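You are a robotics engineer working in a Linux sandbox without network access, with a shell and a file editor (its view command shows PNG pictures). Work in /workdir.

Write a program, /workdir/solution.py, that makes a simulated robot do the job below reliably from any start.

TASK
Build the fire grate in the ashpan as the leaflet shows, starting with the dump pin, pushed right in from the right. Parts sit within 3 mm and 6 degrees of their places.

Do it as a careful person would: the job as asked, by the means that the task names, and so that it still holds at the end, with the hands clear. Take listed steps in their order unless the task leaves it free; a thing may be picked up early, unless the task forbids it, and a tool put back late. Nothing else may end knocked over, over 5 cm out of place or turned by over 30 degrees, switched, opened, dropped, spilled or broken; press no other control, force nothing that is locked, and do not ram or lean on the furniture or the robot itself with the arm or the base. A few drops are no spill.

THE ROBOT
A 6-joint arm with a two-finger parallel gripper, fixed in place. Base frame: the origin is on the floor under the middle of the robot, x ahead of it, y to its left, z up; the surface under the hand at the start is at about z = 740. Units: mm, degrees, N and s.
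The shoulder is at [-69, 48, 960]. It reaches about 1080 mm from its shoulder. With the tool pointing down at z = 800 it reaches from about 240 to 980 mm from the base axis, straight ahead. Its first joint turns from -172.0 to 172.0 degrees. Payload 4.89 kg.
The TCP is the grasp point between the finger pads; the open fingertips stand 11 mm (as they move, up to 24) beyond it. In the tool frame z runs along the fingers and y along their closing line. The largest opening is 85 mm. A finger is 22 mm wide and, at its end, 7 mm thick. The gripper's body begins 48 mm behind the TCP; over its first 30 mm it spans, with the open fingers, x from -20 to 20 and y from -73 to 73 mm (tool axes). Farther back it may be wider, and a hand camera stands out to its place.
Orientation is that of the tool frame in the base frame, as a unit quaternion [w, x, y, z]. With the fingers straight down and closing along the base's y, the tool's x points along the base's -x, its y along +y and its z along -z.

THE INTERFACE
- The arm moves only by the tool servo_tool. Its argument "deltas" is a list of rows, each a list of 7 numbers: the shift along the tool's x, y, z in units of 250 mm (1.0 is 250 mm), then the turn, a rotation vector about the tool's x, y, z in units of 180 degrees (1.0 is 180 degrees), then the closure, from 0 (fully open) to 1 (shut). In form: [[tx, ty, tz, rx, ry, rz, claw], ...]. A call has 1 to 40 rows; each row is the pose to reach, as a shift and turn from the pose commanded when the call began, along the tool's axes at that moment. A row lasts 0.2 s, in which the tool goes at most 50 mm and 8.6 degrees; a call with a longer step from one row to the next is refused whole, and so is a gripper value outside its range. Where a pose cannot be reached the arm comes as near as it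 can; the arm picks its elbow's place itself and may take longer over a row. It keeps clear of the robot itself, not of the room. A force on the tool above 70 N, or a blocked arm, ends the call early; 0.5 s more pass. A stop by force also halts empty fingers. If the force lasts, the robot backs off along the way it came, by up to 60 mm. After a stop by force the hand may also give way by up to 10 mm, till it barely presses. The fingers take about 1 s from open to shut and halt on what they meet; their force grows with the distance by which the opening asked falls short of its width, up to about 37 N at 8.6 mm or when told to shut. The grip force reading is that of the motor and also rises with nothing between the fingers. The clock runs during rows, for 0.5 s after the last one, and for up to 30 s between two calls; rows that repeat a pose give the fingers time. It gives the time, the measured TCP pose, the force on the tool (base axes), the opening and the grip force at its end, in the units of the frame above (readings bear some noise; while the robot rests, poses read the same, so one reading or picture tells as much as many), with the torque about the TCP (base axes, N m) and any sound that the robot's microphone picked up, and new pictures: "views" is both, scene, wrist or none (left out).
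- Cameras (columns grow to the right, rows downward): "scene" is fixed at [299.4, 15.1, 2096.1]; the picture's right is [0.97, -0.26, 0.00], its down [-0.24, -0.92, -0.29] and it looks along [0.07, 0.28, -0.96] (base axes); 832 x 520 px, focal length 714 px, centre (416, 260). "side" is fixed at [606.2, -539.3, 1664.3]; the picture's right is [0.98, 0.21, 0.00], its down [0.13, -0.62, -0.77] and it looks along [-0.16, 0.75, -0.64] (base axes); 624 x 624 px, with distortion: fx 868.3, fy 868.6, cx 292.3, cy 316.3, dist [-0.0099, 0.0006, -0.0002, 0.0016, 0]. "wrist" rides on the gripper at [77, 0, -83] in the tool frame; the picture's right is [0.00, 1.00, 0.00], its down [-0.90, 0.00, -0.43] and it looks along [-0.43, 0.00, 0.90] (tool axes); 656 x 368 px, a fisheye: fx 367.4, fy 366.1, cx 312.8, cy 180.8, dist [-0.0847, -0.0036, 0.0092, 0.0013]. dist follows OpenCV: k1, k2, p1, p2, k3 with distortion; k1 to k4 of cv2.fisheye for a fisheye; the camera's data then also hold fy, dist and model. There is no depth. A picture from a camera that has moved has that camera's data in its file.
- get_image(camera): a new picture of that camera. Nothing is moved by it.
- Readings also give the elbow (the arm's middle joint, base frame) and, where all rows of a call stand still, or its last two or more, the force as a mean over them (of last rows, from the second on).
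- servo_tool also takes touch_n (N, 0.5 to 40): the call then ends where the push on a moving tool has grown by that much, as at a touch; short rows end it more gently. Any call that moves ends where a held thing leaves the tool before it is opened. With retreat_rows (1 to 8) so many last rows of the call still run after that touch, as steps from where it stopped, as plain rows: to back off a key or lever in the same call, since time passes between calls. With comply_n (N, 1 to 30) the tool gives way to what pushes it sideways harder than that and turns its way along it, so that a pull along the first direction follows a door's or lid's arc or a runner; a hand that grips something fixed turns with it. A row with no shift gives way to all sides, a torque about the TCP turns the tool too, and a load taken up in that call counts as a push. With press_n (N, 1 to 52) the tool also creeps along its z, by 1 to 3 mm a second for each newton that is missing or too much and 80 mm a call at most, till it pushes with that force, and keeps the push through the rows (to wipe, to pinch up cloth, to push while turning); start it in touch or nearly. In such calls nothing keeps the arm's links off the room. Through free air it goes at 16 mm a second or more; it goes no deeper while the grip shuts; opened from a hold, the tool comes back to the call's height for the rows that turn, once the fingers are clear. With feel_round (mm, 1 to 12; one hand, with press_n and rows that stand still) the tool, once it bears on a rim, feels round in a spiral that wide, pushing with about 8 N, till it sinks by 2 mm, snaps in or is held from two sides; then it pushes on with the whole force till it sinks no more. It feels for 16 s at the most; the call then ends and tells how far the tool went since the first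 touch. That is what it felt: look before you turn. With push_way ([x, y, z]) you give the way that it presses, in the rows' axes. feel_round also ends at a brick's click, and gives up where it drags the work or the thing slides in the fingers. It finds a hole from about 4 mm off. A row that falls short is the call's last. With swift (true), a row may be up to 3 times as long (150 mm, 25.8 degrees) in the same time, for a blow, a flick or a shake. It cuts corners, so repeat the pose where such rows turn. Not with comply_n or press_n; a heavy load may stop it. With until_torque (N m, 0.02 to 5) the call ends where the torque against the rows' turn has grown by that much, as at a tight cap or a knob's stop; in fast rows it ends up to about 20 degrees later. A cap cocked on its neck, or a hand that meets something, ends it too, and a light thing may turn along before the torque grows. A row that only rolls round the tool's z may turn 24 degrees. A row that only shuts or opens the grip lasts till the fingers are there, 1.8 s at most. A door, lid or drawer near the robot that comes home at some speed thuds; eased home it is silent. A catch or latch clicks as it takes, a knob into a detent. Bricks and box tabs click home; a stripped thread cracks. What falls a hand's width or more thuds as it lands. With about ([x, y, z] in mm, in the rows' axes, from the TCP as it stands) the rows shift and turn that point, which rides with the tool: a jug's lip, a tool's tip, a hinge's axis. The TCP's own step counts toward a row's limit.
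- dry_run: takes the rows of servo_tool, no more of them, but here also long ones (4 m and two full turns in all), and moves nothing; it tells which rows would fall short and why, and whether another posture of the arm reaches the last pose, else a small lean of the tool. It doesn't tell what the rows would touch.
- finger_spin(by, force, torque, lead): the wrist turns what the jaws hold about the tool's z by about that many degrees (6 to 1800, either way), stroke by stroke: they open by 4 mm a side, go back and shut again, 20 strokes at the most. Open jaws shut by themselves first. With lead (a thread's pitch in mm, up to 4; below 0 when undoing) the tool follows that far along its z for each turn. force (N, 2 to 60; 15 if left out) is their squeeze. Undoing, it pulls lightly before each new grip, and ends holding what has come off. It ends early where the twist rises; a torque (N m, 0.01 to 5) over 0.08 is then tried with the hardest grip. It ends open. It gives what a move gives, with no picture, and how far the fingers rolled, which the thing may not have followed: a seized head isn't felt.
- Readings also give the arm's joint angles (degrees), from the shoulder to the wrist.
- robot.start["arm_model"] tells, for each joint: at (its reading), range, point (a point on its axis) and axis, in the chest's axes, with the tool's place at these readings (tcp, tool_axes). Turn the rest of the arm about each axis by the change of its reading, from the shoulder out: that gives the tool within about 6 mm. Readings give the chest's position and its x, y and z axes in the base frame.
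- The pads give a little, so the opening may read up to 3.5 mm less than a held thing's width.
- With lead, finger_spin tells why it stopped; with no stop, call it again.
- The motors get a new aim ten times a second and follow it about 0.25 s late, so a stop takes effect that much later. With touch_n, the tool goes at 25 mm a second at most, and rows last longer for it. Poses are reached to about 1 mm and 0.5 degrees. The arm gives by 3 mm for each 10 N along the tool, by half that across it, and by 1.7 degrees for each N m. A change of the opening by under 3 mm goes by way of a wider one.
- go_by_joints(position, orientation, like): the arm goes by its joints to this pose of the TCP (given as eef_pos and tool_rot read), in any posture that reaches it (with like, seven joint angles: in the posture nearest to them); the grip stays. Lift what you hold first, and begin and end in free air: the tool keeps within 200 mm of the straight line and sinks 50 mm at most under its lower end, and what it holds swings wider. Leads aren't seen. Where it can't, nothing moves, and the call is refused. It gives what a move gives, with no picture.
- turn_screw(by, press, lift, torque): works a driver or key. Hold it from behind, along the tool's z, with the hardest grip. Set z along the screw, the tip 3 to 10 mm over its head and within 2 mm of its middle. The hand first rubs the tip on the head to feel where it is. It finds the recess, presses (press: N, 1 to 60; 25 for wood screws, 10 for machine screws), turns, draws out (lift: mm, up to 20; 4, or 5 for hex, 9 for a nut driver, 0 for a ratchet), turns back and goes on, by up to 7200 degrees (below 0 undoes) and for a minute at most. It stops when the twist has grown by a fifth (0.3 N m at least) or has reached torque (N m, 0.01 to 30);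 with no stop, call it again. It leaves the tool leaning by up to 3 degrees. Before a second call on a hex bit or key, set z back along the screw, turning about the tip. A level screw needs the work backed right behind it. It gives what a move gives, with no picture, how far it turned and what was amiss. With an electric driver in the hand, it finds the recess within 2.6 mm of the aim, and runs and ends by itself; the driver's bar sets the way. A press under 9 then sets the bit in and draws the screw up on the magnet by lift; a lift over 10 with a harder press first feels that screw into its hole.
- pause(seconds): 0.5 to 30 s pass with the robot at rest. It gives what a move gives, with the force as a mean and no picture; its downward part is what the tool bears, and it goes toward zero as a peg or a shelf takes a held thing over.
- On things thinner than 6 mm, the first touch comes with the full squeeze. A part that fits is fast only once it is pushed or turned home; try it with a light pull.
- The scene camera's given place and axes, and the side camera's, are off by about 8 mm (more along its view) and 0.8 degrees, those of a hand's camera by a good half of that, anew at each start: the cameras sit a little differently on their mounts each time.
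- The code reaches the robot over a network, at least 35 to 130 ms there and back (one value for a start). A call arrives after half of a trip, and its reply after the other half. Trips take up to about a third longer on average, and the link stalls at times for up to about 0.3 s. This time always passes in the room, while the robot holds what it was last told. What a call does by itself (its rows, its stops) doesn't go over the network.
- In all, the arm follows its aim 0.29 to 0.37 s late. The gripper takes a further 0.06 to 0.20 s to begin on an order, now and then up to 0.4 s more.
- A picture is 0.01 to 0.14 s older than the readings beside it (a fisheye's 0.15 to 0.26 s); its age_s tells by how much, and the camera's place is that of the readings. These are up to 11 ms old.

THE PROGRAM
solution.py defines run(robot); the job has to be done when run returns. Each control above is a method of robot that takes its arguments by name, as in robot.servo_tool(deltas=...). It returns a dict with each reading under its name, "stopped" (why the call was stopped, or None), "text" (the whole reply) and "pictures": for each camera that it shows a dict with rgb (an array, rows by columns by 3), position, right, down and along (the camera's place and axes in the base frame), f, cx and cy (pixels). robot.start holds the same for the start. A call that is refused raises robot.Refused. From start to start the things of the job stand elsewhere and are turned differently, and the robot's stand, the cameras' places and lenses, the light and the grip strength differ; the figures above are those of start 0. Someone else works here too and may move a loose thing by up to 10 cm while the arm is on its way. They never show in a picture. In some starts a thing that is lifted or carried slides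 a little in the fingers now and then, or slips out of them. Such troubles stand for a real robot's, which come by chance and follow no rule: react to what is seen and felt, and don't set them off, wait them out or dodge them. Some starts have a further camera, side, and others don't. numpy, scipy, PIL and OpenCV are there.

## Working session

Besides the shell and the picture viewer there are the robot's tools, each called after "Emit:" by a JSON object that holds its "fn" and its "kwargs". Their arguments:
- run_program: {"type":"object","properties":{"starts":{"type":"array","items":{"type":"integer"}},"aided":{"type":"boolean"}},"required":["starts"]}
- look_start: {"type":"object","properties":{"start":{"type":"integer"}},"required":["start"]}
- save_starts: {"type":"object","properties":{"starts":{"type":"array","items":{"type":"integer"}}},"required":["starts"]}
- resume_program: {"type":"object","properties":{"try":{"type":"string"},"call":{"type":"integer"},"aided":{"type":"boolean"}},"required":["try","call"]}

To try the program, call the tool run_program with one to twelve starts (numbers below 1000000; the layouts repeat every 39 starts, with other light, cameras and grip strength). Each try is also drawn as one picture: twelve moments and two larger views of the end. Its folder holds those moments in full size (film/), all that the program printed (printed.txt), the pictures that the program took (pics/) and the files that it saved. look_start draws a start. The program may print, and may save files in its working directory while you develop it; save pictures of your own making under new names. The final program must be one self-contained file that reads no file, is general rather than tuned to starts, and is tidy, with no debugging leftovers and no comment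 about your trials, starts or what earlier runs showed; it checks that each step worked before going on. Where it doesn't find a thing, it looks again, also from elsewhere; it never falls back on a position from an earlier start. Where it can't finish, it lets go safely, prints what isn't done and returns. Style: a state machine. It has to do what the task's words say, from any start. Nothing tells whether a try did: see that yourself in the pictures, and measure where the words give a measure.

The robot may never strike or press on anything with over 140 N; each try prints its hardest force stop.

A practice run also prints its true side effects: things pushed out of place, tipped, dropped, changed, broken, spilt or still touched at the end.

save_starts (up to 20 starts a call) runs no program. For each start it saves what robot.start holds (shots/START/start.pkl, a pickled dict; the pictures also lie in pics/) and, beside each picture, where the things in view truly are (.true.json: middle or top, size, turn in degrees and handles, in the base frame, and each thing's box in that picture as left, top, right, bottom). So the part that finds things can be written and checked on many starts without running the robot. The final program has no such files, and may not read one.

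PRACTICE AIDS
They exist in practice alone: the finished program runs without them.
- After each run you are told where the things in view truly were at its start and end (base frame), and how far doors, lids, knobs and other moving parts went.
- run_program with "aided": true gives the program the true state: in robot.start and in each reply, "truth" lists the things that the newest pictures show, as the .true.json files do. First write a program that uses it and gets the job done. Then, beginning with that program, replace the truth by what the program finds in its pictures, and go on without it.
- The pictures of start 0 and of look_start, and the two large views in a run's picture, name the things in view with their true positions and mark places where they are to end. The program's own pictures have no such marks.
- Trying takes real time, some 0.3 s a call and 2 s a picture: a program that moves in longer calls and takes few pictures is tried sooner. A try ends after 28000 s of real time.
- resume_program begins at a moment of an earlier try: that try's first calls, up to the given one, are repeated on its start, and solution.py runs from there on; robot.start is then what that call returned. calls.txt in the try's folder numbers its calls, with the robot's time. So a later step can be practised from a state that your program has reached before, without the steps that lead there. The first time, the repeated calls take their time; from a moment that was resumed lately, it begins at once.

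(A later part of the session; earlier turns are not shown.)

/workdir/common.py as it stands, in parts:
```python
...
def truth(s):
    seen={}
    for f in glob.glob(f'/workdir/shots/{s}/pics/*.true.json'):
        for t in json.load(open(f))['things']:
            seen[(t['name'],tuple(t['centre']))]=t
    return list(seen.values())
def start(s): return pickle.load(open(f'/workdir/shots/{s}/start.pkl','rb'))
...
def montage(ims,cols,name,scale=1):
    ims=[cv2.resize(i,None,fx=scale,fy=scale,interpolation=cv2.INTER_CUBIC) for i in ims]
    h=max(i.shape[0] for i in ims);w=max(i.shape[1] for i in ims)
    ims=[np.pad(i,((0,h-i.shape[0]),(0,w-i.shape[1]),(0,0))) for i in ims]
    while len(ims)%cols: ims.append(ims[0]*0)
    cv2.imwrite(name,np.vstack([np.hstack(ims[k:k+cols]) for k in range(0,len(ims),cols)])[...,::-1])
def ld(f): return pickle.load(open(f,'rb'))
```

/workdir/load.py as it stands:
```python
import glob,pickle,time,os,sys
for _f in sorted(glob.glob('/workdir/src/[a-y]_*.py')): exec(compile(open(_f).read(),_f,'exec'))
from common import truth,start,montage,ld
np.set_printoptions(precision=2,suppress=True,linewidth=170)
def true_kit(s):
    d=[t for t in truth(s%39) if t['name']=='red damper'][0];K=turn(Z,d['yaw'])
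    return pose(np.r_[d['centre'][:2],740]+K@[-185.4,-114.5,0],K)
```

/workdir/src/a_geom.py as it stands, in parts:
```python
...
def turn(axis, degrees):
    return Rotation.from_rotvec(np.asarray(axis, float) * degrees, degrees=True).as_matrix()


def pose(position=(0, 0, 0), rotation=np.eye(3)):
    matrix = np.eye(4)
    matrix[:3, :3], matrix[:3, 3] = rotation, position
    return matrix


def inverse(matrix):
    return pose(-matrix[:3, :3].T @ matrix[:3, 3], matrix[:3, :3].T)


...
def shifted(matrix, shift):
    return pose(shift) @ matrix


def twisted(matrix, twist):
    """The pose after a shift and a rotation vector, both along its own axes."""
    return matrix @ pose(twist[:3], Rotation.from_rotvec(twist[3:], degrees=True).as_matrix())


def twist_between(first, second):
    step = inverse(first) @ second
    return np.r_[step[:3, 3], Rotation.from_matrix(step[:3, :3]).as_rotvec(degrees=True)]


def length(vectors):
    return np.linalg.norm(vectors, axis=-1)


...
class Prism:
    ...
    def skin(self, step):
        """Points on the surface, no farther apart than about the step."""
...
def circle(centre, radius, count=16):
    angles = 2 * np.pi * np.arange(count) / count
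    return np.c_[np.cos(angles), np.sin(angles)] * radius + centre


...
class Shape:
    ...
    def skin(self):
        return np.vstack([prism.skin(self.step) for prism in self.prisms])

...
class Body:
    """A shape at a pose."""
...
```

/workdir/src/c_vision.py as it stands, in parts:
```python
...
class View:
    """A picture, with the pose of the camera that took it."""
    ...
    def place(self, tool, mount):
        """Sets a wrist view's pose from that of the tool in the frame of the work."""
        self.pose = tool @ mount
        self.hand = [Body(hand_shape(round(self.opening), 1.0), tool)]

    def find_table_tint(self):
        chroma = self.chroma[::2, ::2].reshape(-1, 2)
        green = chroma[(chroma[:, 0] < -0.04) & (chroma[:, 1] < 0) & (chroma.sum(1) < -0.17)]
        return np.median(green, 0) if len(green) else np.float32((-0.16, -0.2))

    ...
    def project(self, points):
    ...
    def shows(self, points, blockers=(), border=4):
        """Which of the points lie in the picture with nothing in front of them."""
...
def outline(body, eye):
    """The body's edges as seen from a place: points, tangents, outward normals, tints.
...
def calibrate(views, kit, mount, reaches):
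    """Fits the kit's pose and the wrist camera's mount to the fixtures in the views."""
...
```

View /workdir/start0/pics/000_side.png

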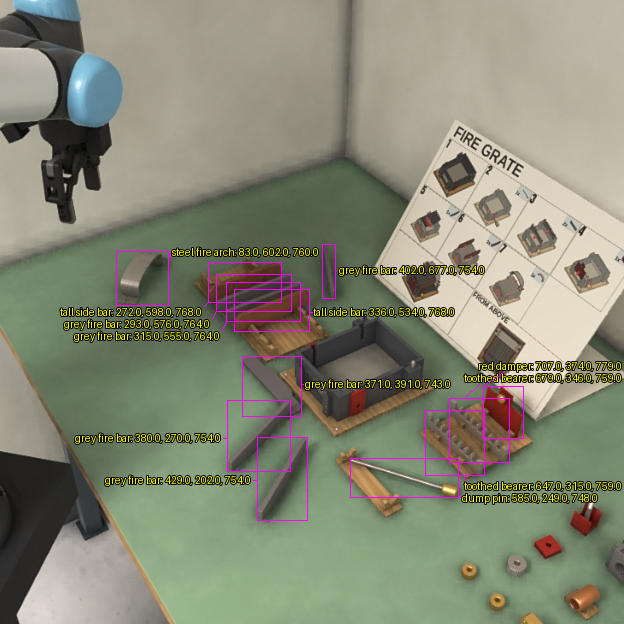

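View /workdir/runs/005_start0/film.png

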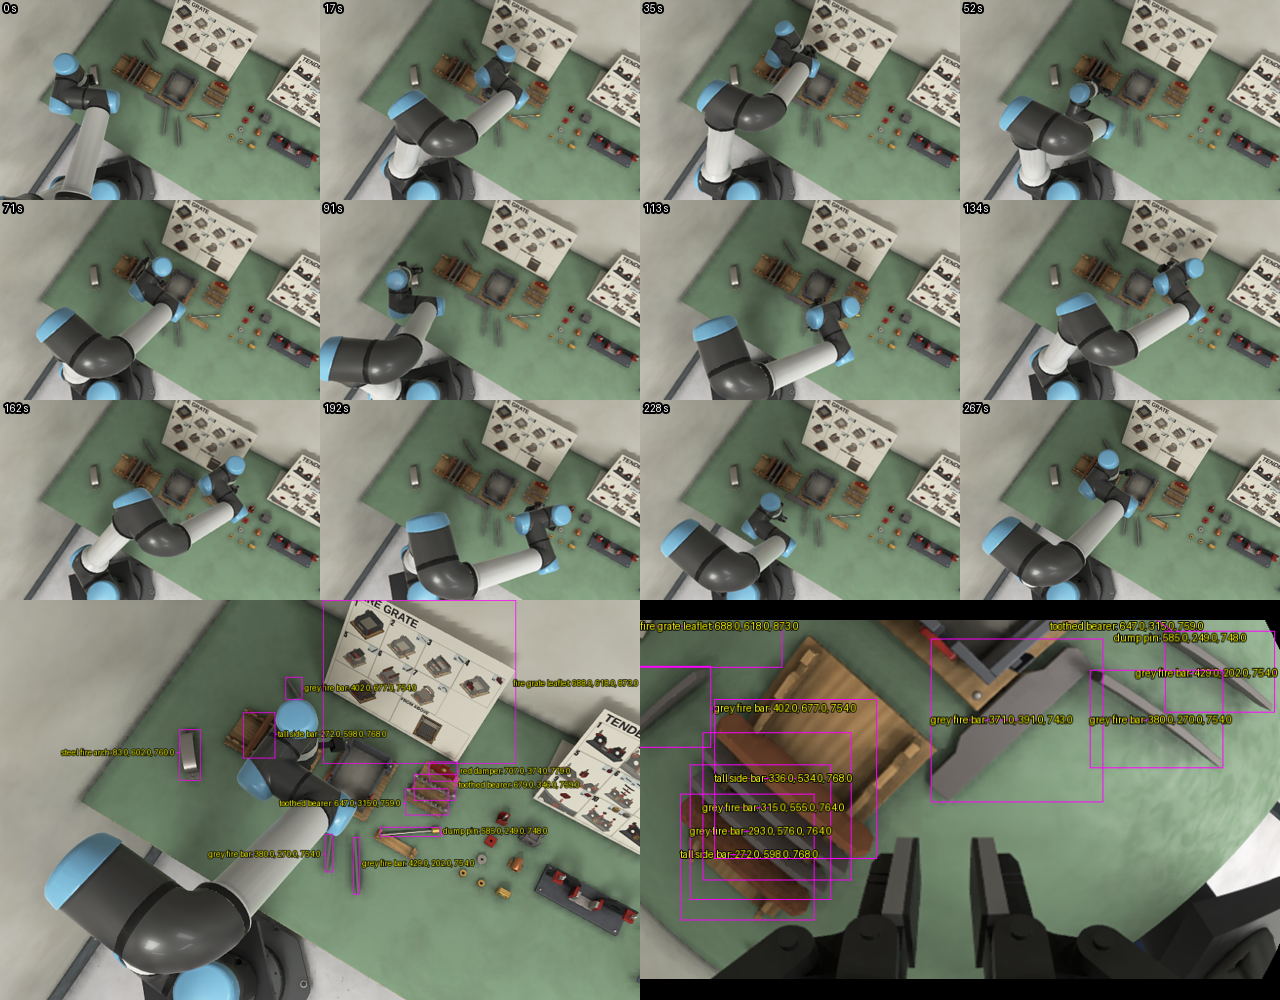

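```bash
cd /workdir; python3 -c "
from load import *
s=start(0)
for k,v in s.items():
    if k!='pictures': print(k, v)
print({k:(v if k!='rgb' else v.shape) for k,v in s['pictures']['wrist'].items()})
for t in truth(0): print(t)
"; cat runs/005_start0/printed.txt | tail -40
```

```text
stopped None
text clock: 0.0
eef_pos: [79.5, 433.6, 1007.2]
tool_rot: [0.0, 0.0, 1.0, 0.0]
contact_force: [-1.5, 0.6, 0.6]
moment: [0.0, -0.02, -0.03]
opening: 85.2
finger_force: 0.0
joint angles: [69.5, -7.6, 0.0, 117.3, 109.7, 90.0, 69.5]
elbow: [35.4, -48.5, 1381.5]
chest position: [-0.2, -0.1, 960.0]
chest axes: [[1.0, 0.0, 0.0], [0.0, 1.0, 0.0], [0.0, 0.0, 1.0]]
clock 0.0
eef_pos [79.5, 433.6, 1007.2]
tool_rot [0.0, 0.0, 1.0, 0.0]
contact_force [-1.5, 0.6, 0.6]
moment [0.0, -0.02, -0.03]
opening 85.2
finger_force 0.0
joint angles [69.5, -7.6, 0.0, 117.3, 109.7, 90.0, 69.5]
elbow [35.4, -48.5, 1381.5]
chest position [-0.2, -0.1, 960.0]
chest axes [[1.0, 0.0, 0.0], [0.0, 1.0, 0.0], [0.0, 0.0, 1.0]]
arm_model {'at': [69.46, -7.61, 0.0, 117.28, 109.67, 90.0, 69.46], 'range': [[-170.0, 170.0], [-95.0, 112.0], [0.0, 0.0], [2.0, 164.0], [-66.0, 273.0], [-170.0, 170.0], [-175.0, 175.0]], 'point': [[60.0, 0.0, 0.0], [-69.2, 48.4, 0.0], [-69.2, 48.4, 0.0], [33.7, -50.2, 421.3], [163.2, 295.4, 289.3], [44.3, 340.0, 289.3], [79.4, 433.6, 189.3]], 'axis': [[0.0, 0.0, 1.0], [-0.9364, 0.3509, 0.0], [0.0, 0.0, 0.0], [-0.9364, 0.3509, 0.0], [0.9364, -0.3509, 0.0], [-0.3509, -0.9364, 0.0001], [0.0, -0.0001, -1.0]], 'slides': [False, False, False, False, False, False, False], 'tcp': [79.4, 433.6, 47.3], 'tool_axes': [[-1.0, 0.0, 0.0], [0.0, 1.0, -0.0001], [0.0, -0.0001, -1.0]]}
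{'position': array([   2.3,  434.2, 1091.1]), 'right': array([-0.,  1.,  0.]), 'down': array([ 0.9 , -0.  ,  0.43]), 'along': array([ 0.43,  0.  , -0.9 ]), 'f': 367.4, 'cx': 312.8, 'cy': 180.8, 'fy': 366.1, 'dist': array([-0.08, -0.  ,  0.01,  0.  ]), 'model': 'fisheye', 'age_s': 0.218, 'rgb': (368, 656, 3)}
{'name': 'tall side bar', 'centre': [272.0, 598.0, 768.0], 'size': [7.0, 140.0, 37.0], 'yaw': -45.0, 'tilt': 0, 'foot_top_z': [750.0, 787.0], 'box': [316, 146, 357, 205]}
{'name': 'grey fire bar', 'centre': [402.0, 677.0, 754.0], 'size': [7.0, 140.0, 28.0], 'yaw': 16.0, 'tilt': 0, 'foot_top_z': [740.0, 768.0], 'box': [371, 100, 408, 157]}
{'name': 'grey fire bar', 'centre': [371.0, 391.0, 743.0], 'size': [7.0, 140.0, 28.0], 'yaw': -23.0, 'tilt': 90, 'foot_top_z': [740.0, 747.0], 'box': [375, 243, 440, 284]}
{'name': 'grey fire bar', 'centre': [293.0, 576.0, 764.0], 'size': [7.0, 140.0, 28.0], 'yaw': -45.0, 'tilt': 0, 'foot_top_z': [750.0, 778.0], 'box': [329, 153, 369, 213]}
{'name': 'grey fire bar', 'centre': [315.0, 555.0, 764.0], 'size': [7.0, 140.0, 28.0], 'yaw': -45.0, 'tilt': 0, 'foot_top_z': [750.0, 778.0], 'box': [342, 160, 381, 220]}
{'name': 'grey fire bar', 'centre': [429.0, 202.0, 754.0], 'size': [7.0, 140.0, 28.0], 'yaw': 168.0, 'tilt': 0, 'foot_top_z': [740.0, 768.0], 'box': [459, 308, 467, 382]}
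{'name': 'grey fire bar', 'centre': [380.0, 270.0, 754.0], 'size': [7.0, 140.0, 28.0], 'yaw': -22.0, 'tilt': 0, 'foot_top_z': [740.0, 768.0], 'box': [423, 281, 435, 353]}
{'name': 'tall side bar', 'centre': [336.0, 534.0, 768.0], 'size': [7.0, 140.0, 37.0], 'yaw': -45.0, 'tilt': 0, 'foot_top_z': [750.0, 787.0], 'box': [354, 167, 394, 227]}
{'name': 'toothed bearer', 'centre': [647.0, 315.0, 759.0], 'size': [115.0, 6.0, 26.0], 'yaw': -45.0, 'tilt': 0, 'foot_top_z': [746.0, 772.0], 'box': [527, 245, 582, 279]}
{'name': 'toothed bearer', 'centre': [679.0, 346.0, 759.0], 'size': [115.0, 6.0, 26.0], 'yaw': -45.0, 'tilt': 0, 'foot_top_z': [746.0, 772.0], 'box': [538, 226, 592, 260]}
{'name': 'red damper', 'centre': [707.0, 374.0, 779.0], 'size': [70.0, 14.0, 66.0], 'yaw': -45.0, 'tilt': 0, 'foot_top_z': [746.0, 812.0], 'box': [558, 210, 594, 235]}
{'name': 'dump pin', 'centre': [585.0, 249.0, 748.0], 'size': [151.0, 16.0, 16.0], 'yaw': -10.0, 'tilt': 0, 'foot_top_z': [740.0, 756.0], 'box': [494, 295, 572, 307]}
{'name': 'steel fire arch', 'centre': [83.0, 602.0, 760.0], 'size': [142.0, 34.0, 39.0], 'yaw': 86.0, 'tilt': 0, 'foot_top_z': [740.0, 779.0], 'box': [233, 168, 260, 231]}
clock: 243.0
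eef_pos: [247.7, 325.2, 763.1]
tool_rot: [0.0, -0.382, 0.924, 0.0]
contact_force: [-0.2, -0.2, 0.2]
mean force: [-0.14, -0.27, 0.25]
moment: [-0.02, 0.01, 0.01]
opening: 34.1
finger_force: 0.0
joint angles: [39.1, 14.9, 0.0, 143.9, 158.8, 90.0, -5.9]
elbow: [138.8, 73.9, 1371.4]
chest position: [-0.2, -0.1, 960.0]
chest axes: [[1.0, 0.0, 0.0], [0.0, 1.0, 0.0], [0.0, 0.0, 1.0]]
[-0.1 -0.1  0.3] [0. 0. 0.]
STOP stopped in row 19: the force on the tool changed by as much as was asked; the commanded pose now lies on the row's line, as far along as the tool got
0.0 clock: 251.1
eef_pos: [247.3, 323.1, 750.8]
tool_rot: [0.0, -0.385, 0.923, 0.0]
contact_force: [0.2, -0.2, 1.2]
moment: [-0.01, -0.01, -0.01]
opening: 85.4
finger_force: 0.0
joint angles: [38.9, 17.4, 0.0, 144.5, 161.9, 90.0, -6.4]
elbow: [154.8, 86.4, 1364.9]
joints allow a turn about the tool's z of: [180.0, -160.0]
chest position: [-0.2, -0.1, 960.0]
chest axes: [[1.0, 0.0, 0.0], [0.0, 1.0, 0.0], [0.0, 0.0, 1.0]]
stopped in row 19: the force on the tool changed by as much as was asked; the commanded pose now lies on the row's line, as far along as the tool got
clock: 252.7
eef_pos: [247.3, 323.1, 750.8]
tool_rot: [0.0, -0.385, 0.923, 0.0]
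contact_force: [-0.7, -0.7, 0.7]
mean force: [-0.21, 0.01, 0.58]
moment: [0.02, 0.02, -0.03]
opening: 85.4
finger_force: 0.0
joint angles: [38.9, 17.4, 0.0, 144.5, 161.9, 90.0, -6.4]
elbow: [154.8, 86.4, 1364.9]
chest position: [-0.2, -0.1, 960.0]
chest axes: [[1.0, 0.0, 0.0], [0.0, 1.0, 0.0], [0.0, 0.0, 1.0]]
[ 0.2  1.3 -0.7] [0.11 0.04 0.  ]
```

```bash
cd /workdir
cat > t_cal.py <<'EOF'
from load import *
a=np.arctan2(0.4308,0.9025)
MOUNT=pose((77,0,-83),np.array([[0,1,0],[-np.cos(a),0,-np.sin(a)],[-np.sin(a),0,np.cos(a)]]).T)
def mk(n,d='runs/005_start0/'):
    p=ld(d+n+'.pkl');T=pose(p['p'],p['R'])
    v=View(p,T,p['opening'])
    T2=shifted(v.pose,[.3,-.65,-.8])@inverse(MOUNT)
    v.tool=twisted(T,twist_between(T,T2)/2)
    return v
def overlay(v,bodies,s=2,blockers=()):
    im=cv2.resize((255*(v.image/255)**.7).astype(np.uint8),None,fx=s,fy=s,interpolation=cv2.INTER_CUBIC)
    for b in bodies:
        p,t,o,tint=outline(b,v.pose[:3,3]);seen=v.shows(p,[x for x in bodies if x.shape.tint!=WOOD or x is b]+list(blockers))
        for q,sil in zip(v.project(p[seen]) if seen.any() else [],tint[seen].any(1)):
            cv2.circle(im,(int(((q[0]+.5)*s-.5)*16),int(((q[1]+.5)*s-.5)*16)),14,(255,255,0) if sil else (0,255,255),-1,cv2.LINE_AA,4)
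    return im
if __name__=='__main__':
    names='p00 p02 p06 p10 p12 r0 r3 c4 d2 p04 p08 p01'.split()
    vs=[mk(n) for n in names]
    tt=np.median([v.find_table_tint() for v in vs],0);print(tt)
    for v in vs: v.table_tint=tt
    K=true_kit(0);kit=twisted(K,np.array([5,-4,0,0,0,1.]));mount=MOUNT
    for reaches in [(24,16),(10,6),(4,2.5),(1.5,1.5),(1.5,1.5)]:
        t=time.time();kit,mount,q=calibrate(vs,kit,mount,reaches)
        print(reaches,twist_between(K,kit),twist_between(MOUNT,mount),q,time.time()-t)
    pickle.dump((kit,mount,tt),open('cal0.pkl','wb'))
    montage([overlay(v,[ASHPAN]+BOARDS,1.5) for v in vs[:6]],2,'v/a.png')
EOF
python3 t_cal.py
```

```text
[-0.18 -0.18]
(24, 16) [-0.09  0.1   1.27  0.    0.   -0.03] [ 1.    3.19 12.21  0.15 -0.1   0.06] 0.45541070794347027 0.43789100646972656
(10, 6) [-0.07  0.13  0.34  0.    0.01 -0.02] [ 0.21  2.19 12.44 -0.09  0.06  0.05] 0.5948828349663677 0.5066330432891846
(4, 2.5) [ 0.01  0.04 -0.23  0.    0.01 -0.03] [ 0.06  1.91 12.98 -0.15  0.09  0.06] 0.6894141089943154 0.5812039375305176
(1.5, 1.5) [ 0.01  0.02 -0.25  0.    0.01 -0.03] [ 0.07  1.95 13.   -0.14  0.09  0.06] 0.7267604943772541 0.5631551742553711
(1.5, 1.5) [ 0.01  0.02 -0.26  0.    0.02 -0.03] [ 0.06  1.94 13.01 -0.15  0.09  0.06] 0.7250616831541677 0.5479743480682373
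```

View /workdir/v/a.png

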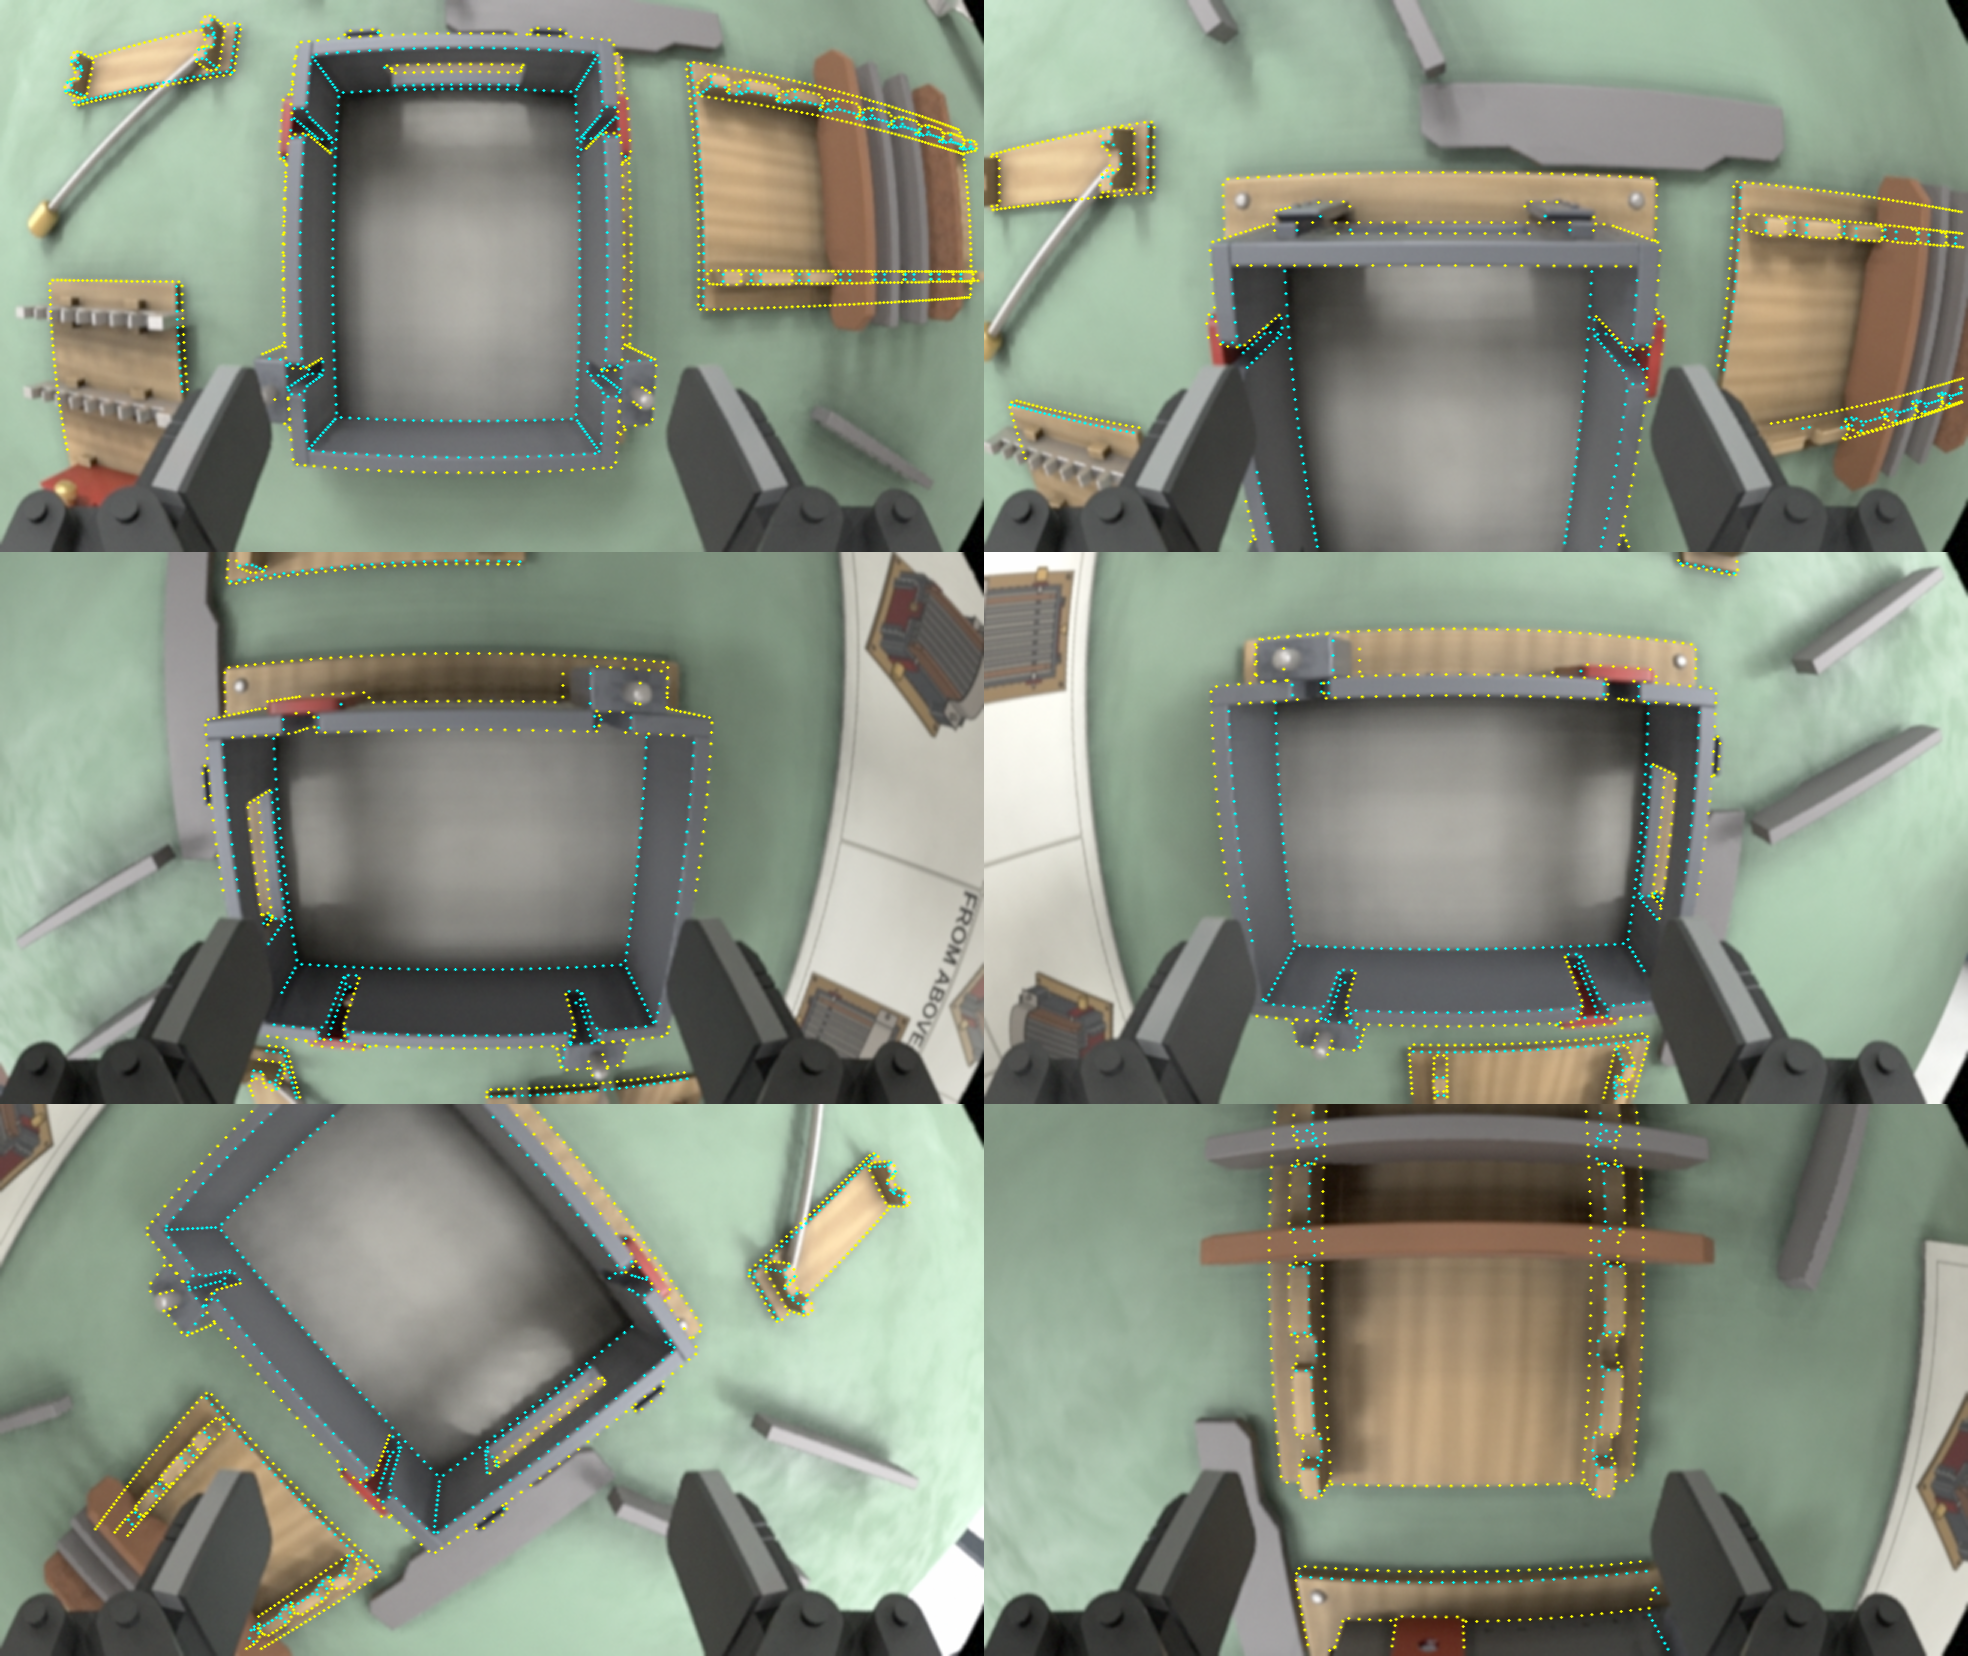

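```bash
cd /workdir; cat >> load.py <<'EOF'
SHAPE_OF={'tall side bar':SIDE_BAR,'grey fire bar':FIRE_BAR,'toothed bearer':BEARER,'red damper':DAMPER,'dump pin':PIN,'steel fire arch':ARCH}
def true_body(t,K):
    """pose in kit frame from truth (tilt only for 0/90 guess)"""
    sh=SHAPE_OF[t['name']];R=turn(Z,t['yaw']+(90 if 'bar' in t['name'] else 0))
    if t['tilt']>45: R=R@turn(X,90)
    c=(sh.low+sh.high)/2
    return Body(sh,inverse(K)@pose(np.array(t['centre'])-R@c,R))
def overlay(v,bodies,s=2,blockers=(),g=.7):
    im=cv2.resize((255*(v.image/255)**g).astype(np.uint8),None,fx=s,fy=s,interpolation=cv2.INTER_CUBIC)
    for b in bodies:
        p,t,o,tint=outline(b,v.pose[:3,3]);seen=v.shows(p,[x for x in bodies if x.shape.tint!=WOOD or x is b]+list(blockers))
        for q,sil in zip(v.project(p[seen]) if seen.any() else [],tint[seen].any(1)):
            cv2.circle(im,(int(((q[0]+.5)*s-.5)*16),int(((q[1]+.5)*s-.5)*16)),14,(255,255,0) if sil else (0,255,255),-1,cv2.LINE_AA,4)
    return im
def crop_overlay(v,b,s=3,blockers=(),pad=15,size=(700,420),others=()):
    im=overlay(v,[b,*others],s,blockers);q=v.project(b.skin)*s
    c=((q.min(0)+q.max(0))/2).astype(int);im=np.pad(im,((size[1],)*2,(size[0],)*2,(0,0)))
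    c=np.clip(c,0,np.array(v.image.shape[1::-1])*s)
    return im[c[1]+size[1]//2:c[1]+size[1]//2+size[1],c[0]+size[0]//2:c[0]+size[0]//2+size[0]]
EOF
cat > t_parts.py <<'EOF'
from load import *
from t_cal import mk
kit,mount,tt=ld('cal0.pkl')
V={}
for f in sorted(glob.glob('runs/005_start0/[a-dpr]*.pkl')):
    n=os.path.basename(f)[:-4];v=mk(n);v.table_tint=tt;v.place(inverse(kit)@v.tool,mount);V[n]=v
T=[t for t in truth(0) if t['name'] in SHAPE_OF]
B=[true_body(t,kit) for t in T]
for t,b in zip(T,B):
    others=[o for o in B if o is not b]+[ASHPAN]+BOARDS[1:2]
    vs=[v for v in V.values() if v.shows(b.skin[::5]).mean()>.5 and length(v.pose[:3,3]-b.pose[:3,3])<300]
    g=b.pose.copy();t0=time.time()
    q=fit(b,vs,others,(3,3,3,3,3,3))
    ch=[]
    for v in vs:
        p=b.skin;s=v.shows(p,others+[b]);px=v.project(p[s])
        m=np.zeros(v.image.shape[:2],np.uint8)
        for a in px: cv2.circle(m,tuple(a.round().astype(int)),4,1,-1)
        m=cv2.erode(m,np.ones((11,11)))>0
        ch.append(v.chroma[m]-tt)
    ch=np.vstack(ch)
    print(t['name'],len(vs),b.pose[:3,3],twist_between(g,b.pose),'q %.2f'%q,'t %.1f'%(time.time()-t0),np.percentile(ch,[10,50,90],axis=0).T.ravel() if len(ch) else '')
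get=lambda n:[b for t,b in zip(T,B) if t['name']==n]
a=get('steel fire arch')[0];d=get('red damper')[0];p=get('dump pin')[0];be=get('toothed bearer')
montage([crop_overlay(V[n],b,2.5,size=(900,450)) for n,b in [('a0',a),('a1',a),('a2',a),('a3',a),('c2',d),('c3',d),('d0',p),('d2',p)]],2,'v/a.png')
montage([crop_overlay(V[n],b,2.5,size=(900,450)) for n,b in [('c0',be[0]),('c1',be[1]),('c4',be[0]),('c4',d),('b0',B[2]),('b1',B[5]),('r4',B[7]),('r0',B[7])]],2,'v/b.png')
EOF
python3 t_parts.py
```

```text
tall side bar 6 [-279.81  -34.99   10.02] [-0.11 -0.77  0.34  0.28  0.2  -0.02] q 0.88 t 0.2 [ 0.52  0.57  0.6  -0.19 -0.13 -0.1 ]
grey fire bar 1 [-245.33  113.98   -0.93] [ 1.15 -0.57 -1.11  0.19 -0.43  0.84] q 0.89 t 0.0 [0.19 0.2  0.21 0.12 0.13 0.16]
grey fire bar 15 [ -75.56 -117.65    1.35] [-1.78 -1.9   0.99  0.48 -0.54 -1.71] q 0.03 t 0.5 [-0.02  0.15  0.36 -0.13  0.01  0.18]
grey fire bar 4 [-250.32  -34.93   10.02] [ 0.64  0.14 -0.16  1.01  0.23 -0.09] q 0.87 t 0.1 [0.21 0.24 0.35 0.07 0.13 0.17]
grey fire bar 7 [-220.05  -34.64   10.13] [ 0.2   0.28 -0.06  0.4  -0.08 -0.  ] q 0.81 t 0.2 [0.21 0.25 0.31 0.09 0.13 0.17]
grey fire bar 5 [ 110.53 -204.26    0.12] [ 0.49 -0.35 -0.19 -0.54  0.13 -0.27] q 0.88 t 0.1 [0.16 0.17 0.2  0.12 0.13 0.17]
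grey fire bar 7 [  27.14 -190.52    0.04] [ 0.03  0.72 -0.25  0.64  0.01  0.12] q 0.79 t 0.2 [0.15 0.17 0.2  0.11 0.13 0.17]
tall side bar 9 [-190.4   -34.77   10.14] [ 0.05  0.33  0.44  0.77 -0.04  0.06] q 0.76 t 0.3 [ 0.56  0.59  0.61 -0.19 -0.16 -0.12]
toothed bearer 6 [184.84  30.99   6.1 ] [ 0.18  0.55 -0.22  2.34  0.05 -0.1 ] q 0.51 t 0.2 [ 0.19  0.23  0.34 -0.05  0.05  0.13]
toothed bearer 5 [184.83  75.63   5.83] [-0.51  0.64 -0.48  1.17 -0.   -0.02] q 0.50 t 0.2 [0.21 0.26 0.33 0.   0.05 0.13]
red damper 5 [184.54 121.03   5.59] [-0.78  0.95 -0.72  0.79  0.23 -1.17] q 0.60 t 0.2 [ 0.8   1.2   1.36 -0.16 -0.08  0.04]
dump pin 6 [232.62 -28.08   7.94] [-2.23  0.32 -0.39 -0.06  0.35  0.39] q 0.72 t 0.2 [ 0.19  0.22  0.36 -0.41  0.11  0.15]
steel fire arch 4 [-417.23 -166.25    0.66] [-0.2   0.51  0.12 -0.04 -0.19 -0.1 ] q 0.76 t 0.2 [0.14 0.21 0.22 0.06 0.12 0.15]Traceback (most recent call last):
  File "/workdir/t_parts.py", line 25, in <module>
    montage([crop_overlay(V[n],b,2.5,size=(900,450)) for n,b in [('a0',a),('a1',a),('a2',a),('a3',a),('c2',d),('c3',d),('d0',p),('d2',p)]],2,'v/a.png')
             ~~~~~~~~~~~~^^^^^^^^^^^^^^^^^^^^^^^^^^^
  File "/workdir/load.py", line 26, in crop_overlay
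    return im[c[1]+size[1]//2:c[1]+size[1]//2+size[1],c[0]+size[0]//2:c[0]+size[0]//2+size[0]]
           ~~^^^^^^^^^^^^^^^^^^^^^^^^^^^^^^^^^^^^^^^^^^^^^^^^^^^^^^^^^^^^^^^^^^^^^^^^^^^^^^^^^
TypeError: slice indices must be integers or None or have an __index__ method
```

```bash
cd /workdir; sed -i 's/c=np.clip(c,0,np.array(v.image.shape\[1::-1\])\*s)/c=np.clip(c,0,np.array(v.image.shape[1::-1])*s).astype(int)/' load.py; python3 t_parts.py >/dev/null
```

```text
(no output)
```

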